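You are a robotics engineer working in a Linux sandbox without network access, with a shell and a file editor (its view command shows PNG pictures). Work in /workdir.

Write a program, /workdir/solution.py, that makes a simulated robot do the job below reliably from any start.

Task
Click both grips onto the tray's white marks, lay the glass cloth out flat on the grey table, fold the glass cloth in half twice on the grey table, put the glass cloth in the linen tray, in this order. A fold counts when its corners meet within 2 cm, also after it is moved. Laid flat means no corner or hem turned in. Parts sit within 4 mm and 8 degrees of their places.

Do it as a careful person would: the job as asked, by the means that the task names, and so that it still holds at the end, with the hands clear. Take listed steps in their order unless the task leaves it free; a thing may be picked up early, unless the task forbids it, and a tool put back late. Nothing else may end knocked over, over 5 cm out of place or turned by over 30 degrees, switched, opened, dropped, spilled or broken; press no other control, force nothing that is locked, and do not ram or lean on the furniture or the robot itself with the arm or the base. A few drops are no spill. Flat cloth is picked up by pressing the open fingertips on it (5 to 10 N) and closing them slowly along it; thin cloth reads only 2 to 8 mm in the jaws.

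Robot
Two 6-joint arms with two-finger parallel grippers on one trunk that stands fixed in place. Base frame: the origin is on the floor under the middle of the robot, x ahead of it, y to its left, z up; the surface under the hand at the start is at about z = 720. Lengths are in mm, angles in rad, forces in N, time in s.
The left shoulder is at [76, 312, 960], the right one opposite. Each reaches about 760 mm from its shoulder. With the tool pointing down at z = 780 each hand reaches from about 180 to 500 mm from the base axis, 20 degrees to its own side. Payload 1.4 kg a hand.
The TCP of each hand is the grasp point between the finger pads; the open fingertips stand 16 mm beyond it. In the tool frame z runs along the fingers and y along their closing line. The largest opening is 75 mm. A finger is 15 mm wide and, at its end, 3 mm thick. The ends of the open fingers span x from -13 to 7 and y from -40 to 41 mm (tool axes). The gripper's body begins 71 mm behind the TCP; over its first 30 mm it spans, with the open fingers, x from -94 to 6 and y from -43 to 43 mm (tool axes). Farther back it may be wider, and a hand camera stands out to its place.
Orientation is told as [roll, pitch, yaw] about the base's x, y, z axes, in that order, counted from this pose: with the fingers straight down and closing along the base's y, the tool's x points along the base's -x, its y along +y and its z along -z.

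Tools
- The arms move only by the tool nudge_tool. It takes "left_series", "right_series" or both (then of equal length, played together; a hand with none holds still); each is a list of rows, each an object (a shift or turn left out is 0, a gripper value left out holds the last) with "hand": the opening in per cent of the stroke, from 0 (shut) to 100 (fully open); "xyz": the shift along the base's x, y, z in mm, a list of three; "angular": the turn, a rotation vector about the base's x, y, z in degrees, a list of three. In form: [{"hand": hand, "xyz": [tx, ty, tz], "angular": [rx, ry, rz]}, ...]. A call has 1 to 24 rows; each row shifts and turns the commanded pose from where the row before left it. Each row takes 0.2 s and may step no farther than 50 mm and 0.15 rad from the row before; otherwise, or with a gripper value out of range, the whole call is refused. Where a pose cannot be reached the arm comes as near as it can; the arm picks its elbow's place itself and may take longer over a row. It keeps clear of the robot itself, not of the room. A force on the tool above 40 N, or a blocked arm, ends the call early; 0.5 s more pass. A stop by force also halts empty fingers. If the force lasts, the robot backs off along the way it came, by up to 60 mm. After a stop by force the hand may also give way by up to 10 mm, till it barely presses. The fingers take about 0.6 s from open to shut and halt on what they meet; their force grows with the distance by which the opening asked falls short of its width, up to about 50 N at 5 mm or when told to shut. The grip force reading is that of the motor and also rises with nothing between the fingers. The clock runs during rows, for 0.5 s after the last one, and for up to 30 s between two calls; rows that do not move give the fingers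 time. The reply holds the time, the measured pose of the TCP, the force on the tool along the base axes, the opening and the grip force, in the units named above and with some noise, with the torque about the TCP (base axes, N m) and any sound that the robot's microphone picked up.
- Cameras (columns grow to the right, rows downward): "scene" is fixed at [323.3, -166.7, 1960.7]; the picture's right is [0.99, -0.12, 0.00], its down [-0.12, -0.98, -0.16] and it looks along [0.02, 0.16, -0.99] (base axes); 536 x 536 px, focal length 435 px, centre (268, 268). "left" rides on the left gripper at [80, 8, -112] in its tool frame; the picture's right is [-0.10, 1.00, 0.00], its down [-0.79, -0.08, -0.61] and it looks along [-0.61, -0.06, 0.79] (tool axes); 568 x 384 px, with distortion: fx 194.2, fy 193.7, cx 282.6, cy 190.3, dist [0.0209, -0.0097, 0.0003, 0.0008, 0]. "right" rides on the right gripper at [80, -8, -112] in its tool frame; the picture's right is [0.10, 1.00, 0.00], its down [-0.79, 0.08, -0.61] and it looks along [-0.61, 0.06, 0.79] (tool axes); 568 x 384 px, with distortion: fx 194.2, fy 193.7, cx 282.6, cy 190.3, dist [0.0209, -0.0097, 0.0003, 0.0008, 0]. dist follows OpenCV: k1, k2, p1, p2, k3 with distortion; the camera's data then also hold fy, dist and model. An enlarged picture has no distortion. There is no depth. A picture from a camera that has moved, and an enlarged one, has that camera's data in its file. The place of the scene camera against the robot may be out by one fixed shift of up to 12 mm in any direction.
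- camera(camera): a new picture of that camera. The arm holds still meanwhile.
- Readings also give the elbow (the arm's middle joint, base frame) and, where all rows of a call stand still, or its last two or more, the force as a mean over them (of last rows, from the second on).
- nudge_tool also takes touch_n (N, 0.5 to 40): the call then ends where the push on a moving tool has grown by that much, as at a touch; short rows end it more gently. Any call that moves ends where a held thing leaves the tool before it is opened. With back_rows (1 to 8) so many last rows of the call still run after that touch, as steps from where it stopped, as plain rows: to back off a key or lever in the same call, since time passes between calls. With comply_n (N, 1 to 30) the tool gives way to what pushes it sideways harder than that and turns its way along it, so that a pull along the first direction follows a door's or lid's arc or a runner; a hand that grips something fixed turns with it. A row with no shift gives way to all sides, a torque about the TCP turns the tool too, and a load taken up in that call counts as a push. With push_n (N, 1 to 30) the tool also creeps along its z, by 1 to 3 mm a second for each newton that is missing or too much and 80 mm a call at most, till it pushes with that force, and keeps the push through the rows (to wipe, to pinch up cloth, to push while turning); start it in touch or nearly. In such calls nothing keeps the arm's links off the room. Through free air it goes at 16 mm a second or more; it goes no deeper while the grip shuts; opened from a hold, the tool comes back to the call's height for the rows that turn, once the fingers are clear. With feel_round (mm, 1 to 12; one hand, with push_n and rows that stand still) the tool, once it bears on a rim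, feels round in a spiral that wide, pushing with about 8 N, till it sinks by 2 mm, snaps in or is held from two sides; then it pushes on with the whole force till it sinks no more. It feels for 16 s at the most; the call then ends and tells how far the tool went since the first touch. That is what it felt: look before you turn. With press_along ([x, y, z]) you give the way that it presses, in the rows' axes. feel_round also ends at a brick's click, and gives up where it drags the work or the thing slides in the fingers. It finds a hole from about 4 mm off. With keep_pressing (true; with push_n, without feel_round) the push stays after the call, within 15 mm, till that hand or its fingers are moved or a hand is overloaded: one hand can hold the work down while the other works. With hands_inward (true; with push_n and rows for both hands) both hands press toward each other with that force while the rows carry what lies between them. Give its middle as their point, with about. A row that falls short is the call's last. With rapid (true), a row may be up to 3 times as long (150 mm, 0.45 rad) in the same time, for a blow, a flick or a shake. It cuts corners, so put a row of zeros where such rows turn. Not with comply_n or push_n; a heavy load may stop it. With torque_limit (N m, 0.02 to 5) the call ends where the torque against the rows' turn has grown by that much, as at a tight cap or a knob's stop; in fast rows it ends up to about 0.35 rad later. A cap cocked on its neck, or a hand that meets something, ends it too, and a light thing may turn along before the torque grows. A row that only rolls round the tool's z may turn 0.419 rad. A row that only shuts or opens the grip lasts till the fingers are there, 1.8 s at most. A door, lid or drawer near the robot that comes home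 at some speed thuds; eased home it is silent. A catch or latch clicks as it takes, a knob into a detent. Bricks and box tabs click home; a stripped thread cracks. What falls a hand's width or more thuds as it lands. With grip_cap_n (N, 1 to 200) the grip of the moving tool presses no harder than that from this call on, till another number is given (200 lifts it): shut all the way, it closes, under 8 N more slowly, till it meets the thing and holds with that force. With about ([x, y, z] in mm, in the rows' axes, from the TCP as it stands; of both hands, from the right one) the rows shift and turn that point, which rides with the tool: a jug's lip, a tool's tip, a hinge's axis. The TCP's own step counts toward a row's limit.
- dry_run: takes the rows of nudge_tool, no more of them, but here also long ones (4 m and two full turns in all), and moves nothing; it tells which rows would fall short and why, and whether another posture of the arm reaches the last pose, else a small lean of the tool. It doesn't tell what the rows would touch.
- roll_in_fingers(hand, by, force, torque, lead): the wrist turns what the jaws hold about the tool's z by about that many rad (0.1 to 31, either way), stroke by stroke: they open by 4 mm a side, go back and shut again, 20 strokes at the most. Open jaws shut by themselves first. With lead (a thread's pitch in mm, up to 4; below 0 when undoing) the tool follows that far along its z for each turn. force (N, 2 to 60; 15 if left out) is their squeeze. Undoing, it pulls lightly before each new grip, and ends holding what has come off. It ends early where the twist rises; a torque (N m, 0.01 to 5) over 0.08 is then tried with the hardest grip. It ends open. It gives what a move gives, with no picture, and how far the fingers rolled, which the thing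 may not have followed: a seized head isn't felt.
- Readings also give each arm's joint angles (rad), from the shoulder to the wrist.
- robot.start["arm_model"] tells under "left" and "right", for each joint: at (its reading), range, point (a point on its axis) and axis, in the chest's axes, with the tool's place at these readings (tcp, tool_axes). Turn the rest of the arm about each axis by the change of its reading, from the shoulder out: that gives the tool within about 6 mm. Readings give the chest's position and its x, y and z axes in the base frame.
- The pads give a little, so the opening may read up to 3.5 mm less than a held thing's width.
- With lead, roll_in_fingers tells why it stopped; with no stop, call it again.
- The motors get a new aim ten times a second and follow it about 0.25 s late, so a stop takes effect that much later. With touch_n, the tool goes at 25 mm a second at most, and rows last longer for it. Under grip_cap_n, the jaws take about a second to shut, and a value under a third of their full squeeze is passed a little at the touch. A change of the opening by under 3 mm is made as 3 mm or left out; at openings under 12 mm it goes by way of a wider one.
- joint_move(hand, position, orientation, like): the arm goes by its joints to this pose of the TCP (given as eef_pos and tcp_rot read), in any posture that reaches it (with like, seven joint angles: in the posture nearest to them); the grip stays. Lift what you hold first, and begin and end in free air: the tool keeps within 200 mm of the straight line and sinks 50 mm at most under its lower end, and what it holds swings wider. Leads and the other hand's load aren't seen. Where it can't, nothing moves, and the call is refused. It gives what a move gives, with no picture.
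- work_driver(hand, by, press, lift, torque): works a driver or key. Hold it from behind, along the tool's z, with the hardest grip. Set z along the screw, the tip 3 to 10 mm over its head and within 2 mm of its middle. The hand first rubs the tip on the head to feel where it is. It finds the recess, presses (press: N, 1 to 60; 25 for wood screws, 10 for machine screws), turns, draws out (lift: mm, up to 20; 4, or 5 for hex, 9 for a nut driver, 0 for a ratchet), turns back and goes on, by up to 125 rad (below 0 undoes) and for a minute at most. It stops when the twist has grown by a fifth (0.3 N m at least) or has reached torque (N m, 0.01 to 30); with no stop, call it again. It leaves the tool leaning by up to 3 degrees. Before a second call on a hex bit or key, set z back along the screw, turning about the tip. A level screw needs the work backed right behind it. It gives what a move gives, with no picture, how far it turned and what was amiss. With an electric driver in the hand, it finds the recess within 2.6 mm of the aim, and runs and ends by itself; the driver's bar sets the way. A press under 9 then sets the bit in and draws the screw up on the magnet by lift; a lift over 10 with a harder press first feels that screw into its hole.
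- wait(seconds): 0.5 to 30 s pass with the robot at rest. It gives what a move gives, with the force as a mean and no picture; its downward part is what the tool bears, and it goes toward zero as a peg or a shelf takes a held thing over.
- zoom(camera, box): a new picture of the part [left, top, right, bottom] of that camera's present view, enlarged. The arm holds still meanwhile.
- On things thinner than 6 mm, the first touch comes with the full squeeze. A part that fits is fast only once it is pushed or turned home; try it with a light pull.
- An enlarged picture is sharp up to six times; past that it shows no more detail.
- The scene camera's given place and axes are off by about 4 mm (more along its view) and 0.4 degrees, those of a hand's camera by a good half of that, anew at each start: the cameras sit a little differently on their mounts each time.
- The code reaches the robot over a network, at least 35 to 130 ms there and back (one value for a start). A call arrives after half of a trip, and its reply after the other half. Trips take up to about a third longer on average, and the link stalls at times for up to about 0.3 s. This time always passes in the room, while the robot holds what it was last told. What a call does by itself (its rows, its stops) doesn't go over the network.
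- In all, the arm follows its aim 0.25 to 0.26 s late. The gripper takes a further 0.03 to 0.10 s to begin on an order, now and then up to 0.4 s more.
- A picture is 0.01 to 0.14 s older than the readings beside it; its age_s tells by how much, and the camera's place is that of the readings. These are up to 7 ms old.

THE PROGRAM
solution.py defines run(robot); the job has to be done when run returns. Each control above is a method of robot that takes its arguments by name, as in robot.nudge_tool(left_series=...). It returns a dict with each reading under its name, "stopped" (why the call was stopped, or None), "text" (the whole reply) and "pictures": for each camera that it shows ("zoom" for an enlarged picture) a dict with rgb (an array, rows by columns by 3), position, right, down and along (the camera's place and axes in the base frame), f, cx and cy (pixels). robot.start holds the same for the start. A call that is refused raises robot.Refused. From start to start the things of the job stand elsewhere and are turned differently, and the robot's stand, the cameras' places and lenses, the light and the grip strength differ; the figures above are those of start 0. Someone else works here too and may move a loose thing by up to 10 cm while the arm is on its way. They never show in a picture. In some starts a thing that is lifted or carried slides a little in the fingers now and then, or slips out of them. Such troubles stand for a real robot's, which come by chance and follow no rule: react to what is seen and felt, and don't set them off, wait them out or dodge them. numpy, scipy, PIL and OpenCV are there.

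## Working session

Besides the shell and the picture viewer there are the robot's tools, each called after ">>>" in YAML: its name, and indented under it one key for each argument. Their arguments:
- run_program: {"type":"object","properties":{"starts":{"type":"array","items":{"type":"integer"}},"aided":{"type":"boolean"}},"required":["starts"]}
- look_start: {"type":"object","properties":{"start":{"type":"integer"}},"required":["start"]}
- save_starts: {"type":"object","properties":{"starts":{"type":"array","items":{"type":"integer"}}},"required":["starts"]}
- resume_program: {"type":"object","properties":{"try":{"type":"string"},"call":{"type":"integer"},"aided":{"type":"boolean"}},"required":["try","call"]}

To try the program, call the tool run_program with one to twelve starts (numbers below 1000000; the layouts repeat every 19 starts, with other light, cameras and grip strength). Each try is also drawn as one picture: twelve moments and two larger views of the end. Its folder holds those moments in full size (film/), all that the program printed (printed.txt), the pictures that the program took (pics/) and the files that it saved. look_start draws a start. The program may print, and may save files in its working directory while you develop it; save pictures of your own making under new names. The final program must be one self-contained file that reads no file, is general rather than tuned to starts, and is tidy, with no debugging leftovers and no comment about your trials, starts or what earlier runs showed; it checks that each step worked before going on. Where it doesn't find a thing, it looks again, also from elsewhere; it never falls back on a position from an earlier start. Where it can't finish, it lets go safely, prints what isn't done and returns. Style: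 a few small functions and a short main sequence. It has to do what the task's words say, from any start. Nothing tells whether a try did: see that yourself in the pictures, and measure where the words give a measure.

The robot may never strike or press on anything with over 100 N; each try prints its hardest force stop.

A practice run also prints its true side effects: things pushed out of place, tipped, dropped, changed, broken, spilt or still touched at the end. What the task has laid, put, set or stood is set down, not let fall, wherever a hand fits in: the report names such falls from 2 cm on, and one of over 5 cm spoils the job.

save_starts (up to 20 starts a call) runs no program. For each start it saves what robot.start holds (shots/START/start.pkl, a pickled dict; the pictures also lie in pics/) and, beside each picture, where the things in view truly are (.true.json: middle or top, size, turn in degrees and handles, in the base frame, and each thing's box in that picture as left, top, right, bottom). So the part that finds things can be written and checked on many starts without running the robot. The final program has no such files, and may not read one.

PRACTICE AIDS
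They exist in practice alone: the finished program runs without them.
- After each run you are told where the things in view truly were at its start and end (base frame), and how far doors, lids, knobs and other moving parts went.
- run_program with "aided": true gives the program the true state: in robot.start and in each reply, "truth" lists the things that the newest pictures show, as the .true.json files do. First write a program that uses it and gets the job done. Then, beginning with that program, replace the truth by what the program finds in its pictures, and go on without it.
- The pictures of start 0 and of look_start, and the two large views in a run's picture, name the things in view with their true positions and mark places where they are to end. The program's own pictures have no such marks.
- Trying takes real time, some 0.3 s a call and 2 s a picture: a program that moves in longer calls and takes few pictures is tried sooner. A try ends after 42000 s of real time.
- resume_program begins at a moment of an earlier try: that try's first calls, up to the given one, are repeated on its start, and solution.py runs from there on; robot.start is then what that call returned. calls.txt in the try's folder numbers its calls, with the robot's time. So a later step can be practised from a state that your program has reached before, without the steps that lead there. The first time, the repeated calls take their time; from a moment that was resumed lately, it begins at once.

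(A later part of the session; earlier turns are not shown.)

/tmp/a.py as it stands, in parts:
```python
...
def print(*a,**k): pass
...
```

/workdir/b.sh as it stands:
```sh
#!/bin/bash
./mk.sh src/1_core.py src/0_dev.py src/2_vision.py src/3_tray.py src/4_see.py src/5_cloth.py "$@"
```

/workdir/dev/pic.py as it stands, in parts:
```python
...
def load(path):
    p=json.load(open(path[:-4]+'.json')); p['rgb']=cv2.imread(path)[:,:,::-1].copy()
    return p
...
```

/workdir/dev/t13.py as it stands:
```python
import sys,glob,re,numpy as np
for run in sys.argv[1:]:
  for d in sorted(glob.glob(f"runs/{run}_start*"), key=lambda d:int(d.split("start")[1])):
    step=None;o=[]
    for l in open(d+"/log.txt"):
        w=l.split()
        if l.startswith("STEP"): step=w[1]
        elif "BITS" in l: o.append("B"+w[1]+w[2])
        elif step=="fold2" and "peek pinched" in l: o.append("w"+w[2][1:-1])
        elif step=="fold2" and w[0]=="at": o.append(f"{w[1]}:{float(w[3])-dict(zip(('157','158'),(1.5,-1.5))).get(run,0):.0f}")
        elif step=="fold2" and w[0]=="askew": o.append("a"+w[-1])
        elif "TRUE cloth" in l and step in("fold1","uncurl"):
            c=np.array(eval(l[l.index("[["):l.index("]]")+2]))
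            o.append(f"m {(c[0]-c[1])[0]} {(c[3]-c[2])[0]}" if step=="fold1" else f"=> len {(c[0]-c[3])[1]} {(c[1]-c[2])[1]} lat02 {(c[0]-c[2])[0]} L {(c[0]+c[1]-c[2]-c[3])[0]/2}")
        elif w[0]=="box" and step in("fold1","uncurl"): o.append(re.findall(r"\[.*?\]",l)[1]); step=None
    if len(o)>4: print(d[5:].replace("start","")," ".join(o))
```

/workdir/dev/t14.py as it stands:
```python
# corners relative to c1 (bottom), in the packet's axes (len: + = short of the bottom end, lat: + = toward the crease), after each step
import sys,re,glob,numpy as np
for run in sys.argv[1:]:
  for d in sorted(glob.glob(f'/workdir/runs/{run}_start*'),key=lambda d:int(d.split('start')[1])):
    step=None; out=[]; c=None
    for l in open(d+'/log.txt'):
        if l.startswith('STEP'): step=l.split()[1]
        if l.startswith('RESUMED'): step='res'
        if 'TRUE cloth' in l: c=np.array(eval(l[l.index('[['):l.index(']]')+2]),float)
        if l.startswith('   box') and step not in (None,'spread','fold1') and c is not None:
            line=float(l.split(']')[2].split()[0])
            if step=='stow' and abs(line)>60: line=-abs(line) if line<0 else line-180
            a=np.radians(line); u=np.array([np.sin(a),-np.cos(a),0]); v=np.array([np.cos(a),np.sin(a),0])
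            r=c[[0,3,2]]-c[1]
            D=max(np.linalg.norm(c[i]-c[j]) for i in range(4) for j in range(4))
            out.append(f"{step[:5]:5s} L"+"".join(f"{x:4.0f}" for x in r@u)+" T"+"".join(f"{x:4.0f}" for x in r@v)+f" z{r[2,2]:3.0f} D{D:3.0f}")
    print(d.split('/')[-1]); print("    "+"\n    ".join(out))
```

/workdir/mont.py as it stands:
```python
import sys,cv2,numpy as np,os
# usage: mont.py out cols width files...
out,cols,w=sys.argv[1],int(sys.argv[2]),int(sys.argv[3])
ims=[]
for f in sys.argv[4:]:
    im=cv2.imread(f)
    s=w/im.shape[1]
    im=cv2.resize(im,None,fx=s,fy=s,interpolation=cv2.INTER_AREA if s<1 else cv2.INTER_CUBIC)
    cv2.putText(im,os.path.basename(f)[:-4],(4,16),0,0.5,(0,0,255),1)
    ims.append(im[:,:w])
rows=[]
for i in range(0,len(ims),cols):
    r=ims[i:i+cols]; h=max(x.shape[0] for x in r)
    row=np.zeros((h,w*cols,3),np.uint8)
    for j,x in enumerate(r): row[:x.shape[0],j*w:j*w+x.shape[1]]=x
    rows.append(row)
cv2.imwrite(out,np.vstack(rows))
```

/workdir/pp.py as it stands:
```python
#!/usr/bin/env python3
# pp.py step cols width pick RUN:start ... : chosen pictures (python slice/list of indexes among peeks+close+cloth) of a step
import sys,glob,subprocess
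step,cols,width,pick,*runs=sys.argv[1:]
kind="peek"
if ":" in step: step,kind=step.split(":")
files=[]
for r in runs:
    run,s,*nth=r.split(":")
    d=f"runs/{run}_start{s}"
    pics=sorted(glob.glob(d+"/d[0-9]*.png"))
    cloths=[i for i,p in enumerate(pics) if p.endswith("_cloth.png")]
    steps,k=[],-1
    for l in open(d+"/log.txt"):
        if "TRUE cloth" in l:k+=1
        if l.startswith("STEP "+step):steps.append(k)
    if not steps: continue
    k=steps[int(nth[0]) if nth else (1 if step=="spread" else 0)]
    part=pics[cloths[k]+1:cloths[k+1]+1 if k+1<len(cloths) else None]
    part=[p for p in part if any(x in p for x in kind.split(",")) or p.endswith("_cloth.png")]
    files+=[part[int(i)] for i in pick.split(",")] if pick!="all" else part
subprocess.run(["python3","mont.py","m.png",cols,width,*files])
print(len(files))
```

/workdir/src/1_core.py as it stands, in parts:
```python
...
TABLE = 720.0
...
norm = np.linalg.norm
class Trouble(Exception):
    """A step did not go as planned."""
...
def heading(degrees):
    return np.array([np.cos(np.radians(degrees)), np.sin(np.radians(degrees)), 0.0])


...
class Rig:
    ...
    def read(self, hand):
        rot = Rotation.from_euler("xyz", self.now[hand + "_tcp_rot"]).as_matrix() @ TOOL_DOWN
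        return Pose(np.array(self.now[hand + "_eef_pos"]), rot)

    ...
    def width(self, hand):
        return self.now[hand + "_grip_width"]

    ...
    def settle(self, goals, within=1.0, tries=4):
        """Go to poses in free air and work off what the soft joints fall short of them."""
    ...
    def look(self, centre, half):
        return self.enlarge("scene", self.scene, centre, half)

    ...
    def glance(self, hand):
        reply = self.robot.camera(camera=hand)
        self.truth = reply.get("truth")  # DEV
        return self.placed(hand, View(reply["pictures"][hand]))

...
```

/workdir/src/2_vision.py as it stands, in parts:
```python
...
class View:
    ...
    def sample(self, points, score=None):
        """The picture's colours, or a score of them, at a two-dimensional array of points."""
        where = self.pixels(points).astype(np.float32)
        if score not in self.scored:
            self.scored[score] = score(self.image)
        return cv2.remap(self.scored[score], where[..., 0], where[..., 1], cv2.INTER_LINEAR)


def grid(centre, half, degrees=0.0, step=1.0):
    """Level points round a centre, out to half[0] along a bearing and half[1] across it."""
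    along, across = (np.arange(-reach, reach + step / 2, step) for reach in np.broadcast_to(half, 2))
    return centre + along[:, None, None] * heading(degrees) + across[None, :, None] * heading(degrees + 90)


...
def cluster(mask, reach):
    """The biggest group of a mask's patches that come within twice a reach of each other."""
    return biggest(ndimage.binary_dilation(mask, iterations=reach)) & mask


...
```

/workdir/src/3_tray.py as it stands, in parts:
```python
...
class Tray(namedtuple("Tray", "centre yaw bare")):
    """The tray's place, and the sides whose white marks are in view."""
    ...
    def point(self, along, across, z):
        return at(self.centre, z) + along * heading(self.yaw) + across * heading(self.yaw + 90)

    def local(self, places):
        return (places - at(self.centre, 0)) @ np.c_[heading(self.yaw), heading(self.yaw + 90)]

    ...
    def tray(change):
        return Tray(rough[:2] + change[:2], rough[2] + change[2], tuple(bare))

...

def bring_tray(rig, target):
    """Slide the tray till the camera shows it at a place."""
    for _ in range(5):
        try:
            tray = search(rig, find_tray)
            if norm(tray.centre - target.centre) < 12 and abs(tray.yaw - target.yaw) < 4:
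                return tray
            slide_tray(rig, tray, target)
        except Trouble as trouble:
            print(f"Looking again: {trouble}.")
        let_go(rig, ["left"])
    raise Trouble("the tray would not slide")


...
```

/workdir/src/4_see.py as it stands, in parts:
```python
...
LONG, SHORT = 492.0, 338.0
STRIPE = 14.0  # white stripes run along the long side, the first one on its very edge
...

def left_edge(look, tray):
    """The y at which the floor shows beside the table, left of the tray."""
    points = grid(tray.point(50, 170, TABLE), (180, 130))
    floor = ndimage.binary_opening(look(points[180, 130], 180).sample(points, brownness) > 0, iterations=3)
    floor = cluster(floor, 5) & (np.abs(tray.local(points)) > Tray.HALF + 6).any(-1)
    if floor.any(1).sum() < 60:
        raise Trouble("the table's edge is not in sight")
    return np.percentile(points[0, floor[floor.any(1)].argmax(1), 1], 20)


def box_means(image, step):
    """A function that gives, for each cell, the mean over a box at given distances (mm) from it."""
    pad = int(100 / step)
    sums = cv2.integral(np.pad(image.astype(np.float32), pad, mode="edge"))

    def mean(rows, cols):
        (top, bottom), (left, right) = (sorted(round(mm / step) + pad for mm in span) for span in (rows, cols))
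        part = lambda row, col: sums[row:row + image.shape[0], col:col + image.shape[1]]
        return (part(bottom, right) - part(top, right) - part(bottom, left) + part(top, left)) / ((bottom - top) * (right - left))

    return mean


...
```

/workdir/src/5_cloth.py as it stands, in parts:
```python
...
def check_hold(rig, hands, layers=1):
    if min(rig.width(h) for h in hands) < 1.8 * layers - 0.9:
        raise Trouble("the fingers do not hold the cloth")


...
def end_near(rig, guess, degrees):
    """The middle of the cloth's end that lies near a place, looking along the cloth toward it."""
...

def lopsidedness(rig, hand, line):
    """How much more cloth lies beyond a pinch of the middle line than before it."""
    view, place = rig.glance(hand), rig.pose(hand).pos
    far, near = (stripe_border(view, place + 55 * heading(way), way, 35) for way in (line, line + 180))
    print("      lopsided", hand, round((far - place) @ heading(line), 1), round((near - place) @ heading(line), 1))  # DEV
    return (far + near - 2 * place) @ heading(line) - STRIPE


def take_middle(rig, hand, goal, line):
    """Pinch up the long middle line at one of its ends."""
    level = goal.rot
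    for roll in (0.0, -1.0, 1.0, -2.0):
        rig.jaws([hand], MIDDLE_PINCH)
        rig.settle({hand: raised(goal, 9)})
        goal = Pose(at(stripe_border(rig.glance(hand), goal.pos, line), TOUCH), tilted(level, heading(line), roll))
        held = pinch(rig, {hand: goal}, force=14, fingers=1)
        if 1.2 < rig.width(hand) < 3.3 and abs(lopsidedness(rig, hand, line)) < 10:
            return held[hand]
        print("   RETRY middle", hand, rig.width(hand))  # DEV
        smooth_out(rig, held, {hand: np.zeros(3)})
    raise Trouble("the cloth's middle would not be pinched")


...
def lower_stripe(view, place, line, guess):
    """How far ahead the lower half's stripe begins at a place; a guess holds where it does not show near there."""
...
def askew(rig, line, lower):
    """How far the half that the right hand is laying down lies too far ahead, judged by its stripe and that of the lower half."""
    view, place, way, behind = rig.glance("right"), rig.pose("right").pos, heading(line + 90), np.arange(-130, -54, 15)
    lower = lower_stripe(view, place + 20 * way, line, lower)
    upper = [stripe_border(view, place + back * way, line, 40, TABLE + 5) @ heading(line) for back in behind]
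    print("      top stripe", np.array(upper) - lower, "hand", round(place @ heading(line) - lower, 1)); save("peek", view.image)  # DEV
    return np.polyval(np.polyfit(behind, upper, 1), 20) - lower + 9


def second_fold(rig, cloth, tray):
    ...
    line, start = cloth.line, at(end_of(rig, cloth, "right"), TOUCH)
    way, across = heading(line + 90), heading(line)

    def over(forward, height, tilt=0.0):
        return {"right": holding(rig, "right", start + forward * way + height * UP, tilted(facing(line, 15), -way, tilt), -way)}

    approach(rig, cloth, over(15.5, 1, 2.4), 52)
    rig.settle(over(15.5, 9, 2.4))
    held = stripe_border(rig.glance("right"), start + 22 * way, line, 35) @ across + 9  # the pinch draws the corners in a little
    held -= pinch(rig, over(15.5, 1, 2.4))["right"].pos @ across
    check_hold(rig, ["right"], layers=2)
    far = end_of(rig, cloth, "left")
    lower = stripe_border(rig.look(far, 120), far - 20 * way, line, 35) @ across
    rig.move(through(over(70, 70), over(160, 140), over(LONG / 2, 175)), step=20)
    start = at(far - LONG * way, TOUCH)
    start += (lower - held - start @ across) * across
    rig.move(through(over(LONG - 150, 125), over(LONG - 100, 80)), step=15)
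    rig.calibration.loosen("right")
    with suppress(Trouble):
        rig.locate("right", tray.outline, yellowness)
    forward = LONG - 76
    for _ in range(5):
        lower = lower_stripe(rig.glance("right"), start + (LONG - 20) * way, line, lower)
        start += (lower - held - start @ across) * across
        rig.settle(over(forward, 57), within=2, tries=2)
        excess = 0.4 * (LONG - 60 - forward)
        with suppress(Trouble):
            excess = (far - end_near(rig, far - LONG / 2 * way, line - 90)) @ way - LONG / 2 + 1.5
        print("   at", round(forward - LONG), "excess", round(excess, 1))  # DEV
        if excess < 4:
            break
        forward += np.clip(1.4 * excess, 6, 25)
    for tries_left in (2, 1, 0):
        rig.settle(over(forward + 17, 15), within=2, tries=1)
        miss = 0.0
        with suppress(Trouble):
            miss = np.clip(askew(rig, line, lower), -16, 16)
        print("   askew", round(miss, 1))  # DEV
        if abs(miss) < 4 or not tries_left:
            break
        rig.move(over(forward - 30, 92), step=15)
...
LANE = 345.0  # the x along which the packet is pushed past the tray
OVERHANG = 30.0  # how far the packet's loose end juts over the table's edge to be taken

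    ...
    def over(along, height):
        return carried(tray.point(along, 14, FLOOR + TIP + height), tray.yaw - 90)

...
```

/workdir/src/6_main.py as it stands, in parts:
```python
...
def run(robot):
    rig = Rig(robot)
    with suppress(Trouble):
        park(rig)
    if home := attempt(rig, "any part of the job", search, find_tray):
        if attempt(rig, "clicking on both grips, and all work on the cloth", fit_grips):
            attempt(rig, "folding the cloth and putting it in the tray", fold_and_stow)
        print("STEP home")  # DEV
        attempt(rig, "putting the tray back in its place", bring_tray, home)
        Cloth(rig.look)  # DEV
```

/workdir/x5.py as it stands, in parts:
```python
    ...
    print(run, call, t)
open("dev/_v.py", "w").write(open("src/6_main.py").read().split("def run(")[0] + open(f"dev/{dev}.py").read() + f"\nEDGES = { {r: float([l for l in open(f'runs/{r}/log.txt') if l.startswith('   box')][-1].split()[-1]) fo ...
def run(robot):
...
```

View /workdir/m1.png

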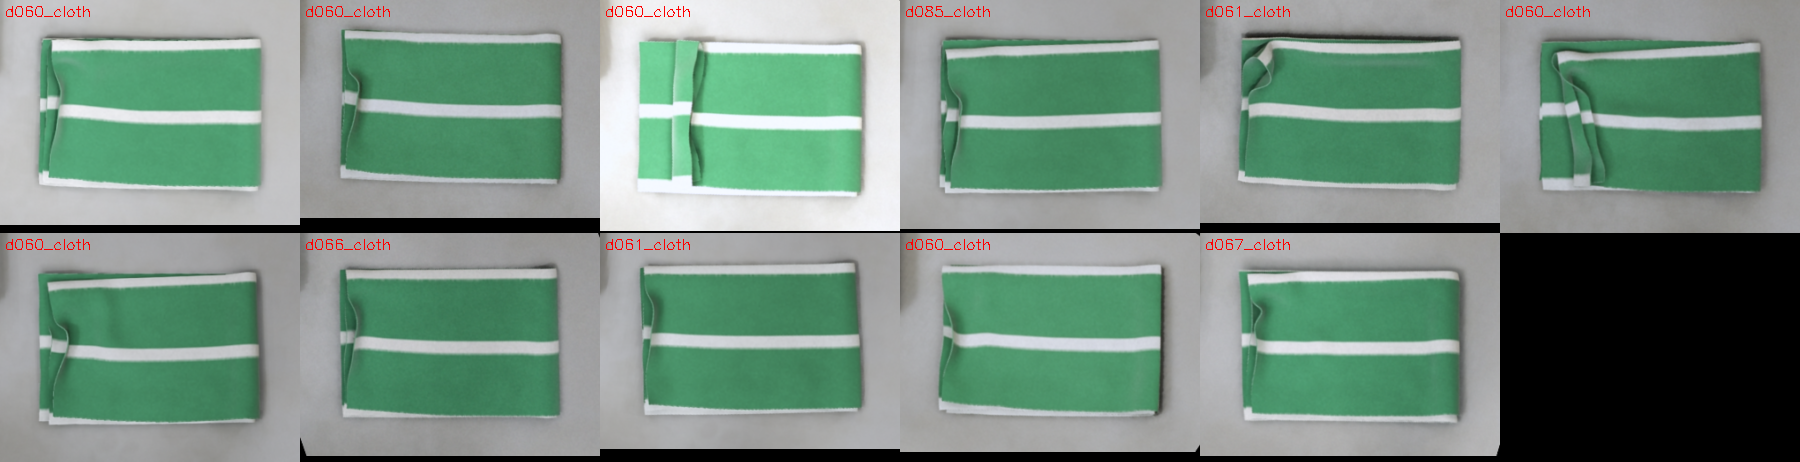

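View /workdir/m.png

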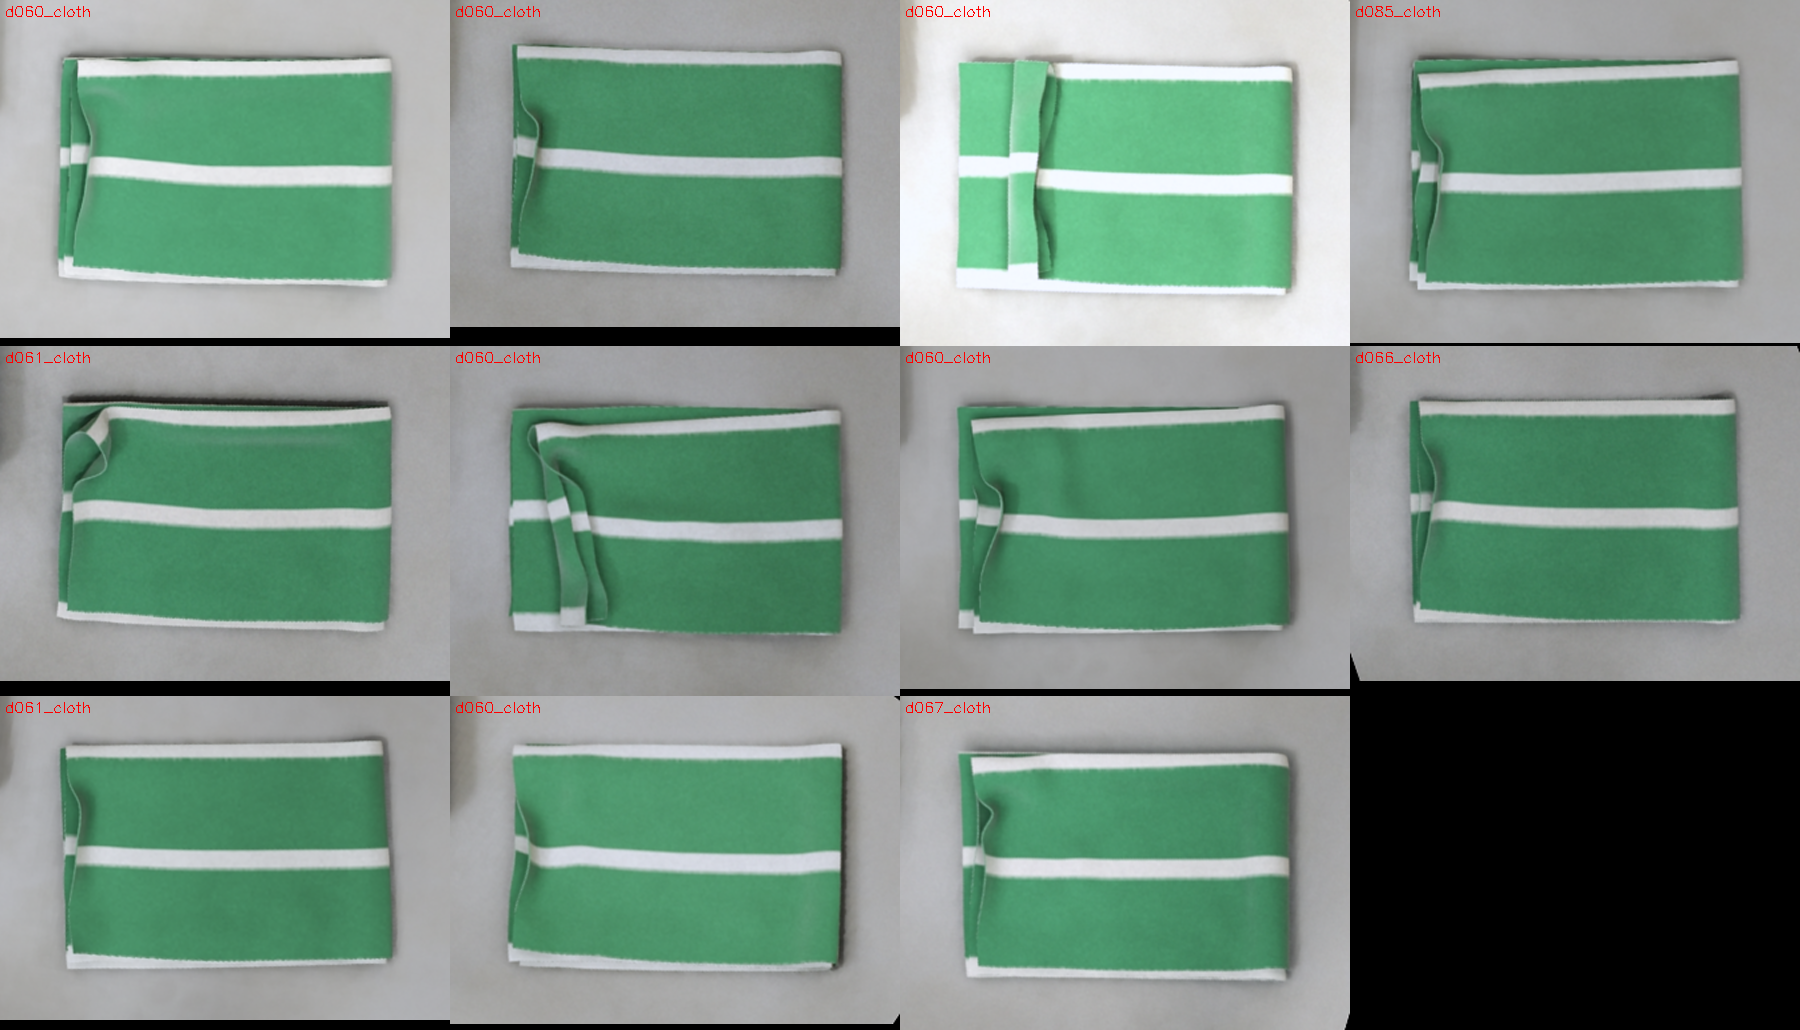

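```bash
cd /workdir && cat > dev/t16.py <<'EOF'
import sys,re,glob,json,numpy as np
np.set_printoptions(precision=2,suppress=True,linewidth=170)
R=[]
for run in sys.argv[1:]:
  for d in sorted(glob.glob(f'/workdir/runs/{run}_start*'),key=lambda d:int(d.split('start')[1])):
    step=None; ends=[]; cam=json.load(open(sorted(glob.glob(d+'/pics/*_zoom.json'))[0]))['position']; fl=None
    for l in open(d+'/log.txt'):
        if l.startswith('STEP'):
            step=l.split()[1]
            if step=='fold2': M=size; my=cy; ends=[]; c=np.array(c); shear=((c[0]-c[1])[1]+(c[3]-c[2])[1])/2; ats=[]
            if step=='fold1': F=size
        if l.startswith('   box'): size=float(l.split('[')[2].split()[0]); cy=float(l.split('[')[1].split()[1])
        if 'TRUE cloth' in l: c=np.array(eval(l[l.index('[['):l.index(']]')+2]),float)
        if step=='fold2' and l.startswith('      end'): ends.append(np.median([int(x) for x in re.findall(r'-?\d+',l)]))
        if step=='fold2' and l.startswith('   at '): f,e=float(l.split()[1]),float(l.split()[3]); ats.append(e)
        if step=='fold2' and 'peek pinched' in l: w=float(l.split('[')[1].split(']')[0])
        if step=='slide':
            R.append((int(d.split('start')[1]),((c[0]-c[3])[1]+(c[1]-c[2])[1])/2,f,e,M+ends[0],F,shear,(cam[1]-my)/1250,ats[0],w)); break
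R=np.array(R); print("start len fwd exc M F shear camslope first w"); print(R)
for cols in ([2],[3],[2,3],[3,4],[2,3,4],[3,4,7],[2,3,4,7],[3,6,7],[2,3,6,7],[2,4],[2,6],[2,8],[2,8,4]):
    A=np.c_[R[:,cols]-R[:,cols].mean(0),np.ones(len(R))]; k=np.linalg.lstsq(A,R[:,1],rcond=None)[0]
    print(cols,k,np.sqrt(((A@k-R[:,1])**2).sum()/(len(R)-len(k))).round(2))
print(R.mean(0),R.std(0))
EOF
python3 dev/t16.py 165 171
```

```text
start len fwd exc M F shear camslope first w
[[ 82.     4.   -70.     3.5  483.7  493.4    2.5    0.24   4.5    4.2 ]
 [ 83.    -1.   -53.     3.5  485.   490.8    4.     0.16  16.5    4.7 ]
 [ 84.     0.5  -56.     1.5  475.2  497.     7.5   -0.01  14.5    4.  ]
 [ 85.     1.   -54.     1.5  479.1  496.4    5.     0.24  15.5    4.7 ]
 [ 86.    -9.5  -56.     1.5  479.5  492.2    3.     0.31  14.5    4.8 ]
 [ 87.    -3.5  -54.     2.5  483.   495.1    3.5    0.32  15.5    4.6 ]
 [ 90.     0.   -64.     3.5  485.1  497.6    6.5    0.07   8.5    4.  ]
 [ 91.    -3.   -57.     0.5  482.9  502.5    5.     0.34  13.5    4.2 ]
 [ 93.   -10.   -38.     1.5  478.   495.6    3.     0.17  18.5    4.4 ]
 [ 88.     2.   -68.     1.5  497.2  498.     3.     0.31   5.5    4.  ]
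 [ 92.     0.5  -64.     2.5  497.2  497.8    3.    -0.09   8.5    4.4 ]
 [ 94.     4.5  -64.     3.5  497.1  498.     5.    -0.04   8.5    3.8 ]
 [ 95.     3.5  -61.     2.5  499.7  500.8    4.     0.34  10.5    5.  ]
 [ 96.    -6.   -59.     3.5  498.9  497.8    3.5    0.15   7.5    4.  ]
 [ 97.     8.   -68.     2.5  493.   494.5    1.5    0.2    5.5    4.2 ]
 [ 98.    10.5  -66.     2.5  493.1  488.8    4.5   -0.     7.5    4.2 ]
 [ 99.     1.   -68.     1.5  495.2  496.7    2.     0.22   5.5    3.7 ]
 [100.    -2.5  -54.     2.5  495.5  497.8    5.     0.03  15.5    4.2 ]
 [101.    -8.5  -56.    -1.5  500.1  499.6    4.    -0.14   5.5    4.1 ]
 [102.     6.5  -60.    -1.5  494.1  492.4   -0.5   -0.04  11.5    4.  ]]
[2] [-0.52 -0.1 ] 4.15
[3] [ 0.72 -0.1 ] 5.66
[2, 3] [-0.51  0.14 -0.1 ] 4.27
[3, 4] [ 0.77  0.2  -0.1 ] 5.57
[2, 3, 4] [-0.54  0.09 -0.05 -0.1 ] 4.38
[3, 4, 7] [ 0.84  0.18 -3.29 -0.1 ] 5.72
[2, 3, 4, 7] [-0.55  0.2  -0.09 -6.03 -0.1 ] 4.42
[3, 6, 7] [ 1.24 -0.9  -8.31 -0.1 ] 5.69
[2, 3, 6, 7] [-0.49  0.37 -0.25 -5.28 -0.1 ] 4.45
[2, 4] [-0.55 -0.05 -0.1 ] 4.25
[2, 6] [-0.52 -0.07 -0.1 ] 4.27
[2, 8] [-0.88  0.72 -0.1 ] 3.89
[2, 8, 4] [-0.91  0.85  0.09 -0.1 ] 3.96
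[ 92.15  -0.1  -59.5    1.95 489.63 496.14   3.75   0.14  10.65   4.26] [6.17 5.47 7.32 1.43 8.06 3.29 1.71 0.15 4.37 0.34]
```

```bash
cd /workdir && cat > dev/t17.py <<'EOF'
import sys,re,glob,json,numpy as np
for run in sys.argv[1:]:
  for d in sorted(glob.glob(f'/workdir/runs/{run}_start*'),key=lambda d:int(d.split('start')[1])):
    o=''
    for l in open(d+'/log.txt'):
        if l.startswith('   edges'): E=float(l.split(', ')[1].split(')')[0])+10
        if 'TRUE cloth' in l: c=np.array(eval(l[l.index('[['):l.index(']]')+2]))
        if l.startswith('STEP stow'): o+=str([(int(c[i][1]-E),int(c[i][2]-720)) for i in (1,0,3,2)])
        if 'peek shut' in l: o+=' w'+l.split()[2]
    print(d[14:],o)
EOF
python3 dev/t17.py 165 171; ./pp.py stow 6 300 0,1,2 171:88 171:96 171:101 171:98 171:100 171:102
```

```text
165_start82 [(18, -5), (20, -4), (17, 0), (16, 2)] w4.2
165_start83 [(16, -6), (22, -7), (22, -5), (22, 3)] w3.9
165_start84 [(16, -6), (23, -8), (20, -4), (22, -2)] w4.0
165_start85 [(18, -9), (24, -11), (22, -8), (22, -2)] w4.0
165_start86 [(14, -4), (18, -3), (25, -7), (26, 2)] w3.8
165_start87 [(17, -9), (20, -9), (23, -9), (24, -4)] w3.9
165_start88 
165_start89 
165_start90 [(17, -6), (23, -8), (21, -5), (22, 1)] w4.0
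165_start91 [(17, -13), (21, -15), (23, -14), (24, -12)] w3.6
165_start92 
165_start93 [(11, -1), (13, 1), (22, -4), (23, -2)] w4.8
171_start88 [(19, -7), (23, -4), (21, 1), (19, 2)] w3.9
171_start89 
171_start92 [(17, -4), (22, -4), (21, -2), (19, 3)] w4.0
171_start94 [(17, -5), (23, -5), (16, 2), (17, 4)] w4.8
171_start95 [(21, -10), (26, -9), (21, -7), (21, -3)] w4.0
171_start96 [(18, -7), (22, -8), (26, -9), (25, -2)] w5.0
171_start97 [(24, -8), (20, -2), (18, 2), (11, 5)] w3.9
171_start98 [(21, -10), (28, -7), (16, 1), (16, 5)] w3.8
171_start99 [(15, -4), (17, -4), (17, -1), (16, 4)] w4.1
171_start100 [(14, -6), (18, -8), (20, -7), (21, 1)] w4.8
171_start101 [(13, -4), (17, -4), (25, -6), (24, 1)] w4.1
171_start102 [(17, -5), (16, -5), (15, 1), (8, 6)] w3.6
18
```

View /workdir/m.png

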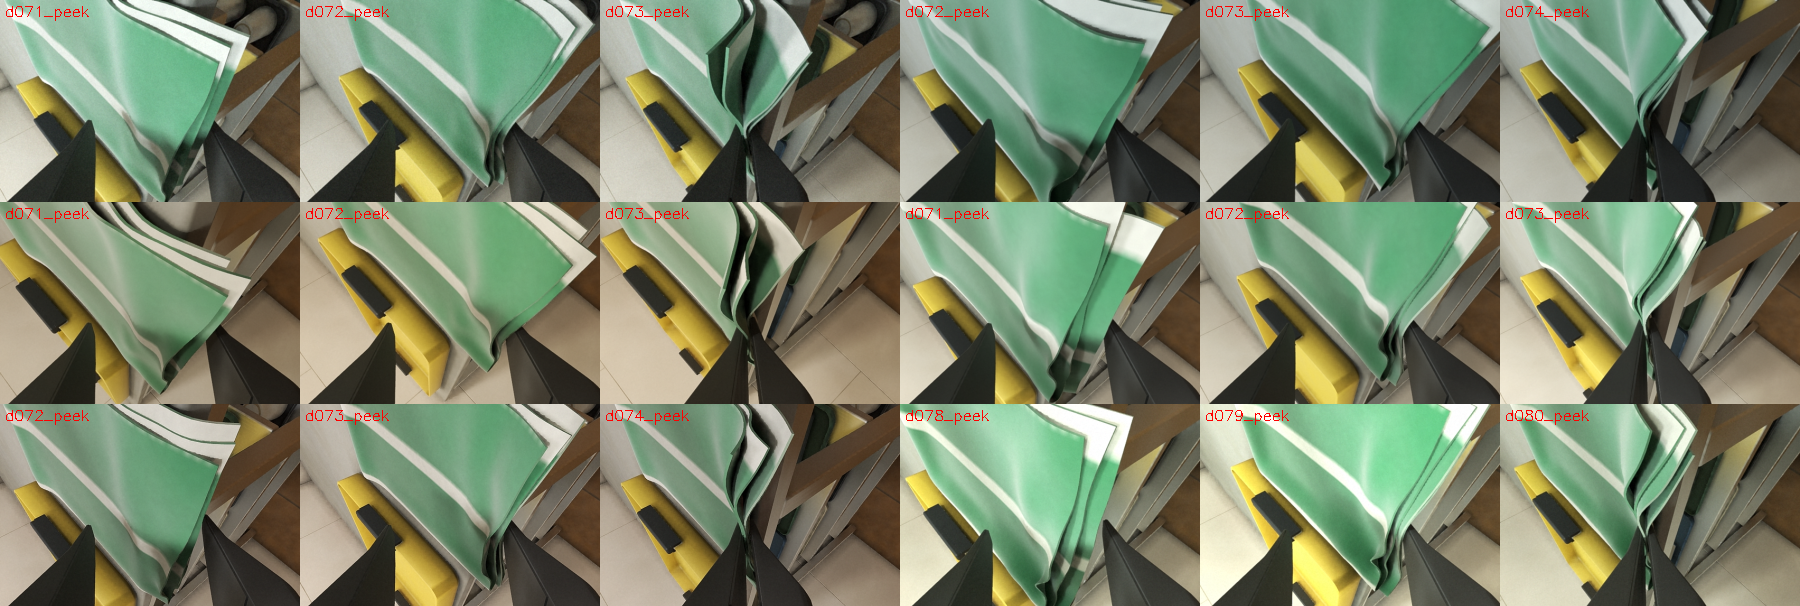

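```bash
cd /workdir && cp -r src src_old16 && cat > sub.py <<'EOF'
def sub(p, *pairs):
    s=open(p).read()
    for a,b in pairs:
        assert a in s, (p,a)
        s=s.replace(a,b)
    open(p,'w').write(s)
def cut(p, a, b, new):
    s=open(p).read(); i=s.index(a); j=s.index(b,i)
    open(p,'w').write(s[:i]+new+s[j:])
EOF
python3 - <<'EOF'
from sub import *
p='src/5_cloth.py'
cut(p,"    forward = LONG - 76\n","    for tries_left in",'''    forward, excess = LONG - 76, 10.0
    for measured in (False, True):
        lower = lower_stripe(rig.glance("right"), start + (LONG - 20) * way, line, lower)
        start += (lower - held - start @ across) * across
        rig.settle(over(forward, 57), within=2, tries=2)
        if not measured:
            with suppress(Trouble):
                excess = (far - end_near(rig, far - LONG / 2 * way, line - 90)) @ way - LONG / 2
            print("   at", round(forward - LONG), "excess", round(excess + 1.5, 1))  # DEV
            forward = LONG - 60 + 0.8 * np.clip(excess, 0, 20)
    with suppress(Trouble): print("   at", round(forward - LONG), "excess", round((far - end_near(rig, far - LONG / 2 * way, line - 90)) @ way - LONG / 2 + 1.5, 1))  # DEV
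''')
sub(p,("line, 35) @ across + 9  # the pinch draws the corners in a little","line, 35) @ across"),
("20) - lower + 9","20) - lower + 5"),
("OVERHANG = 30.0","OVERHANG = 32.0"),
("    if min(rig.width(h) for h in hands) < 1.8 * layers - 0.9:","    if not all(1.8 * layers - 0.9 < rig.width(h) < 6.5 for h in hands):"),
("abs(lopsidedness(rig, hand, line)) < 10","holds_middle(rig, hand, line)"),
('''def lopsidedness(rig, hand, line):
    """How much more cloth lies beyond a pinch of the middle line than before it."""''','''def holds_middle(rig, hand, line):
    """Whether the next stripes show a pinch to be a small pleat right on the middle line."""'''),
("    return (far + near - 2 * place) @ heading(line) - STRIPE","    return abs((far + near - 2 * place) @ heading(line) - STRIPE) < 10 and norm(far - near) > 106"))
sub('src/3_tray.py',("def bring_tray(rig, target):","def bring_tray(rig, target, within=12):"),
("norm(tray.centre - target.centre) < 12 and abs(tray.yaw - target.yaw) < 4","norm(tray.centre - target.centre) < within and abs(tray.yaw - target.yaw) < within / 3"))
sub('src/6_main.py',("bring_tray, home)","bring_tray, home, 18)"))
cut('src/4_see.py',"def left_edge","def box_means",'''def left_edge(look, tray):
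    """The y at which the floor shows beside the table, left of the tray."""
    points = grid(tray.point(50, 170, TABLE), (180, 130))
    view = look(points[180, 130], 180)
    floor = cluster(ndimage.binary_opening(view.sample(points, brownness) > 0, iterations=3), 5)
    floor &= (np.abs(tray.local(points)) > Tray.HALF + 6).any(-1)
    if floor.any(1).sum() < 60:
        raise Trouble("the table's edge is not in sight")
    edge = np.percentile(points[0, floor[floor.any(1)].argmax(1), 1], 20)
    return edge - 14 * max(0.0, view.centre[1] - edge) / (view.centre[2] - TABLE)  # from beyond the edge, the top's side shows too


''')
EOF
./b.sh src/6_main.py
```

```text
built
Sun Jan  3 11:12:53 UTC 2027
```

>>> run_program:
  starts: [89,103,104,105,106,107,108,109,110,111,112,113]
  aided: true

```text
start 89: the program ran to its end; ended at 446 s after 492 calls; force stops 0; side effects: none; picture: runs/177_start89/film.png
truly, at the start (base frame, mm): linen tray middle [394.0, 358.0, 740.0], turned -94.0 degrees; tray grip middle [346.0, 382.0, 736.0], turned -94.0 degrees; tray grip middle [443.0, 335.0, 736.0], turned -94.0 degrees; glass cloth middle [439.0, -168.0, 738.0], its own corners [[384.0, -54.0, 721.0], [526.0, -78.0, 721.0], [432.0, -200.0, 743.0], [275.0, -260.0, 722.0]], 30% lying open; grey table top [547.0, 39.0, 720.0], turned -90.0 degrees; linen tray top [394.0, 358.0, 725.0], turned -4.0 degrees
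truly, at the end (base frame, mm): linen tray middle [408.0, 363.0, 740.0], turned -93.0 degrees; tray grip middle [245.0, 371.0, 759.0], turned -92.0 degrees; tray grip middle [571.0, 355.0, 759.0], turned -93.0 degrees; glass cloth middle [166.0, 470.0, 703.0], its own corners [[103.0, 550.0, 647.0], [112.0, 542.0, 648.0], [115.0, 561.0, 646.0], [111.0, 561.0, 642.0]], 17% lying open; grey table top [547.0, 39.0, 720.0], turned -90.0 degrees; linen tray top [408.0, 363.0, 725.0], turned -3.0 degrees
FAILED folding the cloth and putting it in the tray it does not lie flat

start 103: the program ran to its end; ended at 393 s after 366 calls; force stops 0; side effects: none; picture: runs/177_start103/film.png
truly, at the start (base frame, mm): linen tray middle [446.0, 254.0, 740.0], turned -87.0 degrees; tray grip middle [395.0, 271.0, 736.0], turned -87.0 degrees; tray grip middle [497.0, 237.0, 736.0], turned -87.0 degrees; glass cloth middle [489.0, -268.0, 738.0], its own corners [[434.0, -154.0, 721.0], [576.0, -178.0, 721.0], [482.0, -300.0, 743.0], [325.0, -360.0, 722.0]], 30% lying open; grey table top [597.0, -61.0, 720.0], turned -90.0 degrees; linen tray top [446.0, 254.0, 725.0], turned 3.0 degrees
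truly, at the end (base frame, mm): linen tray middle [453.0, 260.0, 740.0], turned -84.0 degrees; tray grip middle [291.0, 244.0, 759.0], turned -84.0 degrees; tray grip middle [615.0, 277.0, 759.0], turned -84.0 degrees; glass cloth middle [473.0, -229.0, 733.0], its own corners [[396.0, -8.0, 723.0], [585.0, -140.0, 721.0], [486.0, -294.0, 732.0], [310.0, -366.0, 722.0]], 46% lying open; grey table top [597.0, -61.0, 720.0], turned -90.0 degrees; linen tray top [453.0, 260.0, 725.0], turned 6.0 degrees
FAILED folding the cloth and putting it in the tray it does not lie flat

start 104: the program ran to its end; ended at 463 s after 387 calls; force stops 0; side effects: none; picture: runs/177_start104/film.png
truly, at the start (base frame, mm): linen tray middle [505.0, 218.0, 740.0], turned -92.0 degrees; tray grip middle [456.0, 240.0, 736.0], turned -92.0 degrees; tray grip middle [555.0, 196.0, 736.0], turned -92.0 degrees; glass cloth middle [539.0, -318.0, 738.0], its own corners [[484.0, -204.0, 721.0], [626.0, -228.0, 721.0], [532.0, -350.0, 743.0], [375.0, -410.0, 722.0]], 30% lying open; grey table top [647.0, -111.0, 720.0], turned -90.0 degrees; linen tray top [505.0, 218.0, 725.0], turned -2.0 degrees
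truly, at the end (base frame, mm): linen tray middle [305.0, 265.0, 740.0], turned -63.0 degrees; tray grip middle [159.0, 191.0, 759.0], turned -63.0 degrees; tray grip middle [448.0, 341.0, 759.0], turned -63.0 degrees; glass cloth middle [539.0, -318.0, 738.0], its own corners [[484.0, -204.0, 721.0], [626.0, -228.0, 721.0], [532.0, -350.0, 743.0], [375.0, -410.0, 722.0]], 30% lying open; grey table top [647.0, -111.0, 720.0], turned -90.0 degrees; linen tray top [305.0, 265.0, 725.0], turned 27.0 degrees
FAILED clicking on both grips, and all work on the cloth the grips would not go on
FAILED putting the tray back in its place the tray would not slide

start 105: the program ran to its end; ended at 485 s after 505 calls; force stops 0; side effects: none; picture: runs/177_start105/film.png
truly, at the start (base frame, mm): linen tray middle [401.0, 353.0, 740.0], turned -92.0 degrees; tray grip middle [352.0, 375.0, 736.0], turned -92.0 degrees; tray grip middle [450.0, 331.0, 736.0], turned -92.0 degrees; glass cloth middle [439.0, -168.0, 738.0], its own corners [[384.0, -54.0, 721.0], [526.0, -78.0, 721.0], [432.0, -200.0, 743.0], [275.0, -260.0, 722.0]], 30% lying open; grey table top [547.0, 39.0, 720.0], turned -90.0 degrees; linen tray top [401.0, 353.0, 725.0], turned -2.0 degrees
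truly, at the end (base frame, mm): linen tray middle [408.0, 358.0, 740.0], turned -91.0 degrees; tray grip middle [245.0, 362.0, 759.0], turned -91.0 degrees; tray grip middle [571.0, 354.0, 759.0], turned -91.0 degrees; glass cloth middle [423.0, 367.0, 728.0], its own corners [[541.0, 448.0, 728.0], [541.0, 436.0, 726.0], [545.0, 435.0, 731.0], [548.0, 441.0, 727.0]], 27% lying open; grey table top [547.0, 39.0, 720.0], turned -90.0 degrees; linen tray top [408.0, 358.0, 725.0], turned -1.0 degrees

start 106: the program ran to its end; ended at 615 s after 619 calls; force stops 0; side effects: none; picture: runs/177_start106/film.png
truly, at the start (base frame, mm): linen tray middle [392.0, 298.0, 740.0], turned -86.0 degrees; tray grip middle [341.0, 314.0, 736.0], turned -86.0 degrees; tray grip middle [443.0, 281.0, 736.0], turned -86.0 degrees; glass cloth middle [439.0, -218.0, 738.0], its own corners [[384.0, -104.0, 721.0], [526.0, -128.0, 721.0], [432.0, -250.0, 743.0], [275.0, -310.0, 722.0]], 30% lying open; grey table top [547.0, -11.0, 720.0], turned -90.0 degrees; linen tray top [392.0, 298.0, 725.0], turned 4.0 degrees
truly, at the end (base frame, mm): linen tray middle [397.0, 304.0, 740.0], turned -84.0 degrees; tray grip middle [235.0, 287.0, 759.0], turned -84.0 degrees; tray grip middle [559.0, 322.0, 759.0], turned -83.0 degrees; glass cloth middle [415.0, 313.0, 729.0], its own corners [[526.0, 404.0, 726.0], [488.0, 334.0, 726.0], [528.0, 398.0, 734.0], [529.0, 398.0, 726.0]], 26% lying open; grey table top [547.0, -11.0, 720.0], turned -90.0 degrees; linen tray top [397.0, 304.0, 725.0], turned 6.0 degrees

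start 107: the program ran to its end; ended at 484 s after 486 calls; force stops 0; side effects: none; picture: runs/177_start107/film.png
truly, at the start (base frame, mm): linen tray middle [499.0, 259.0, 740.0], turned -95.0 degrees; tray grip middle [451.0, 283.0, 736.0], turned -95.0 degrees; tray grip middle [547.0, 234.0, 736.0], turned -95.0 degrees; glass cloth middle [539.0, -268.0, 738.0], its own corners [[484.0, -154.0, 721.0], [626.0, -178.0, 721.0], [532.0, -300.0, 743.0], [375.0, -360.0, 722.0]], 30% lying open; grey table top [647.0, -61.0, 720.0], turned -90.0 degrees; linen tray top [499.0, 259.0, 725.0], turned -5.0 degrees
truly, at the end (base frame, mm): linen tray middle [509.0, 268.0, 740.0], turned -92.0 degrees; tray grip middle [346.0, 273.0, 759.0], turned -92.0 degrees; tray grip middle [672.0, 263.0, 759.0], turned -92.0 degrees; glass cloth middle [533.0, 278.0, 728.0], its own corners [[655.0, 357.0, 728.0], [652.0, 351.0, 726.0], [652.0, 350.0, 731.0], [655.0, 355.0, 729.0]], 27% lying open; grey table top [647.0, -61.0, 720.0], turned -90.0 degrees; linen tray top [509.0, 268.0, 725.0], turned -2.0 degrees

start 108: the program ran to its end; ended at 539 s after 537 calls; force stops 0; side effects: none; picture: runs/177_start108/film.png
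truly, at the start (base frame, mm): linen tray middle [394.0, 358.0, 740.0], turned -94.0 degrees; tray grip middle [346.0, 382.0, 736.0], turned -94.0 degrees; tray grip middle [443.0, 335.0, 736.0], turned -94.0 degrees; glass cloth middle [439.0, -168.0, 738.0], its own corners [[384.0, -54.0, 721.0], [526.0, -78.0, 721.0], [432.0, -200.0, 743.0], [275.0, -260.0, 722.0]], 30% lying open; grey table top [547.0, 39.0, 720.0], turned -90.0 degrees; linen tray top [394.0, 358.0, 725.0], turned -4.0 degrees
truly, at the end (base frame, mm): linen tray middle [406.0, 368.0, 740.0], turned -91.0 degrees; tray grip middle [243.0, 371.0, 759.0], turned -91.0 degrees; tray grip middle [569.0, 365.0, 759.0], turned -91.0 degrees; glass cloth middle [427.0, 383.0, 728.0], its own corners [[548.0, 456.0, 728.0], [545.0, 450.0, 726.0], [556.0, 449.0, 730.0], [556.0, 455.0, 728.0]], 26% lying open; grey table top [547.0, 39.0, 720.0], turned -90.0 degrees; linen tray top [406.0, 368.0, 725.0], turned -1.0 degrees

start 109: the program ran to its end; ended at 466 s after 472 calls; force stops 0; side effects: none; picture: runs/177_start109/film.png
truly, at the start (base frame, mm): linen tray middle [449.0, 234.0, 740.0], turned -84.0 degrees; tray grip middle [398.0, 249.0, 736.0], turned -84.0 degrees; tray grip middle [501.0, 220.0, 736.0], turned -84.0 degrees; glass cloth middle [489.0, -268.0, 738.0], its own corners [[434.0, -154.0, 721.0], [576.0, -178.0, 721.0], [482.0, -300.0, 743.0], [325.0, -360.0, 722.0]], 30% lying open; grey table top [597.0, -61.0, 720.0], turned -90.0 degrees; linen tray top [449.0, 234.0, 725.0], turned 6.0 degrees
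truly, at the end (base frame, mm): linen tray middle [463.0, 241.0, 740.0], turned -81.0 degrees; tray grip middle [302.0, 216.0, 759.0], turned -81.0 degrees; tray grip middle [624.0, 267.0, 759.0], turned 99.0 degrees; glass cloth middle [477.0, 257.0, 728.0], its own corners [[582.0, 358.0, 727.0], [579.0, 348.0, 726.0], [578.0, 353.0, 731.0], [583.0, 357.0, 729.0]], 27% lying open; grey table top [597.0, -61.0, 720.0], turned -90.0 degrees; linen tray top [463.0, 241.0, 725.0], turned 9.0 degrees

start 110: the program ran to its end; ended at 605 s after 594 calls; force stops 0; side effects: none; picture: runs/177_start110/film.png
truly, at the start (base frame, mm): linen tray middle [442.0, 255.0, 740.0], turned -89.0 degrees; tray grip middle [392.0, 273.0, 736.0], turned -89.0 degrees; tray grip middle [493.0, 236.0, 736.0], turned -89.0 degrees; glass cloth middle [489.0, -268.0, 738.0], its own corners [[434.0, -154.0, 721.0], [576.0, -178.0, 721.0], [482.0, -300.0, 743.0], [325.0, -360.0, 722.0]], 30% lying open; grey table top [597.0, -61.0, 720.0], turned -90.0 degrees; linen tray top [442.0, 255.0, 725.0], turned 1.0 degrees
truly, at the end (base frame, mm): linen tray middle [453.0, 264.0, 740.0], turned -86.0 degrees; tray grip middle [291.0, 253.0, 759.0], turned -87.0 degrees; tray grip middle [616.0, 275.0, 759.0], turned -86.0 degrees; glass cloth middle [457.0, 282.0, 728.0], its own corners [[566.0, 377.0, 727.0], [568.0, 365.0, 726.0], [565.0, 367.0, 731.0], [569.0, 370.0, 729.0]], 26% lying open; grey table top [597.0, -61.0, 720.0], turned -90.0 degrees; linen tray top [453.0, 264.0, 725.0], turned 4.0 degrees

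start 111: the program ran to its end; ended at 536 s after 551 calls; force stops 0; side effects: none; picture: runs/177_start111/film.png
truly, at the start (base frame, mm): linen tray middle [400.0, 364.0, 740.0], turned -94.0 degrees; tray grip middle [352.0, 388.0, 736.0], turned -94.0 degrees; tray grip middle [448.0, 340.0, 736.0], turned -94.0 degrees; glass cloth middle [439.0, -168.0, 738.0], its own corners [[384.0, -54.0, 721.0], [526.0, -78.0, 721.0], [432.0, -200.0, 743.0], [275.0, -260.0, 722.0]], 30% lying open; grey table top [547.0, 39.0, 720.0], turned -90.0 degrees; linen tray top [400.0, 364.0, 725.0], turned -4.0 degrees
truly, at the end (base frame, mm): linen tray middle [412.0, 374.0, 740.0], turned -92.0 degrees; tray grip middle [249.0, 379.0, 759.0], turned -91.0 degrees; tray grip middle [575.0, 368.0, 759.0], turned 87.0 degrees; glass cloth middle [423.0, 376.0, 729.0], its own corners [[542.0, 445.0, 726.0], [538.0, 429.0, 732.0], [555.0, 437.0, 740.0], [557.0, 443.0, 737.0]], 26% lying open; grey table top [547.0, 39.0, 720.0], turned -90.0 degrees; linen tray top [412.0, 374.0, 725.0], turned -2.0 degrees

start 112: the program ran to its end; ended at 305 s after 314 calls; force stops 0; side effects: none; picture: runs/177_start112/film.png
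truly, at the start (base frame, mm): linen tray middle [397.0, 372.0, 740.0], turned -91.0 degrees; tray grip middle [348.0, 393.0, 736.0], turned -91.0 degrees; tray grip middle [447.0, 351.0, 736.0], turned -91.0 degrees; glass cloth middle [439.0, -168.0, 738.0], its own corners [[384.0, -54.0, 721.0], [526.0, -78.0, 721.0], [432.0, -200.0, 743.0], [275.0, -260.0, 722.0]], 30% lying open; grey table top [547.0, 39.0, 720.0], turned -90.0 degrees; linen tray top [397.0, 372.0, 725.0], turned -1.0 degrees
truly, at the end (base frame, mm): linen tray middle [401.0, 383.0, 740.0], turned -88.0 degrees; tray grip middle [239.0, 377.0, 759.0], turned -87.0 degrees; tray grip middle [564.0, 389.0, 759.0], turned -88.0 degrees; glass cloth middle [429.0, -136.0, 735.0], its own corners [[358.0, 67.0, 721.0], [538.0, -48.0, 721.0], [436.0, -195.0, 732.0], [261.0, -277.0, 723.0]], 44% lying open; grey table top [547.0, 39.0, 720.0], turned -90.0 degrees; linen tray top [401.0, 383.0, 725.0], turned 2.0 degrees
FAILED folding the cloth and putting it in the tray it does not lie flat

start 113: the program ran to its end; ended at 495 s after 492 calls; force stops 0; side effects: none; picture: runs/177_start113/film.png
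truly, at the start (base frame, mm): linen tray middle [442.0, 273.0, 740.0], turned -90.0 degrees; tray grip middle [392.0, 293.0, 736.0], turned -90.0 degrees; tray grip middle [492.0, 253.0, 736.0], turned -90.0 degrees; glass cloth middle [489.0, -268.0, 738.0], its own corners [[434.0, -154.0, 721.0], [576.0, -178.0, 721.0], [482.0, -300.0, 743.0], [325.0, -360.0, 722.0]], 30% lying open; grey table top [597.0, -61.0, 720.0], turned -90.0 degrees; linen tray top [442.0, 273.0, 725.0], turned 0.0 degrees
truly, at the end (base frame, mm): linen tray middle [451.0, 282.0, 740.0], turned -88.0 degrees; tray grip middle [288.0, 276.0, 759.0], turned -88.0 degrees; tray grip middle [614.0, 288.0, 759.0], turned -88.0 degrees; glass cloth middle [464.0, 292.0, 728.0], its own corners [[578.0, 379.0, 728.0], [576.0, 372.0, 726.0], [577.0, 373.0, 731.0], [581.0, 378.0, 729.0]], 26% lying open; grey table top [597.0, -61.0, 720.0], turned -90.0 degrees; linen tray top [451.0, 282.0, 725.0], turned 2.0 degrees
```

```bash
cd /workdir && cat > rep.sh <<'EOF'
#!/bin/bash
for d in $(ls -dv runs/$1_start*); do echo -n "${d#*start}: "; grep "TRUE cloth" $d/log.txt | tail -1 | sed 's/.*13://; s/{}//' | tr '\n' ' '; grep -h "^STEP\|Looking\|SEARCH\|RETRY\|Not done" $d/log.txt | cut -c1-70 | tr '\n' ' ' | sed 's/STEP //g'; echo; done
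grep "note:" runs/$1_start*/log.txt | grep -v snap | sed 's/.*start//; s/.log.txt: *note//' | cut -c1-150 | head -20
EOF
chmod +x rep.sh; ./rep.sh 172; python3 dev/t13.py 172; python3 dev/t14.py 172 | grep "start\|slide\|stow" | tr -d '\n' | sed 's/172_start/\n/g'
```

```text
ls: cannot access 'runs/172_start*': No such file or directory
grep: runs/172_start*/log.txt: No such file or directory
```

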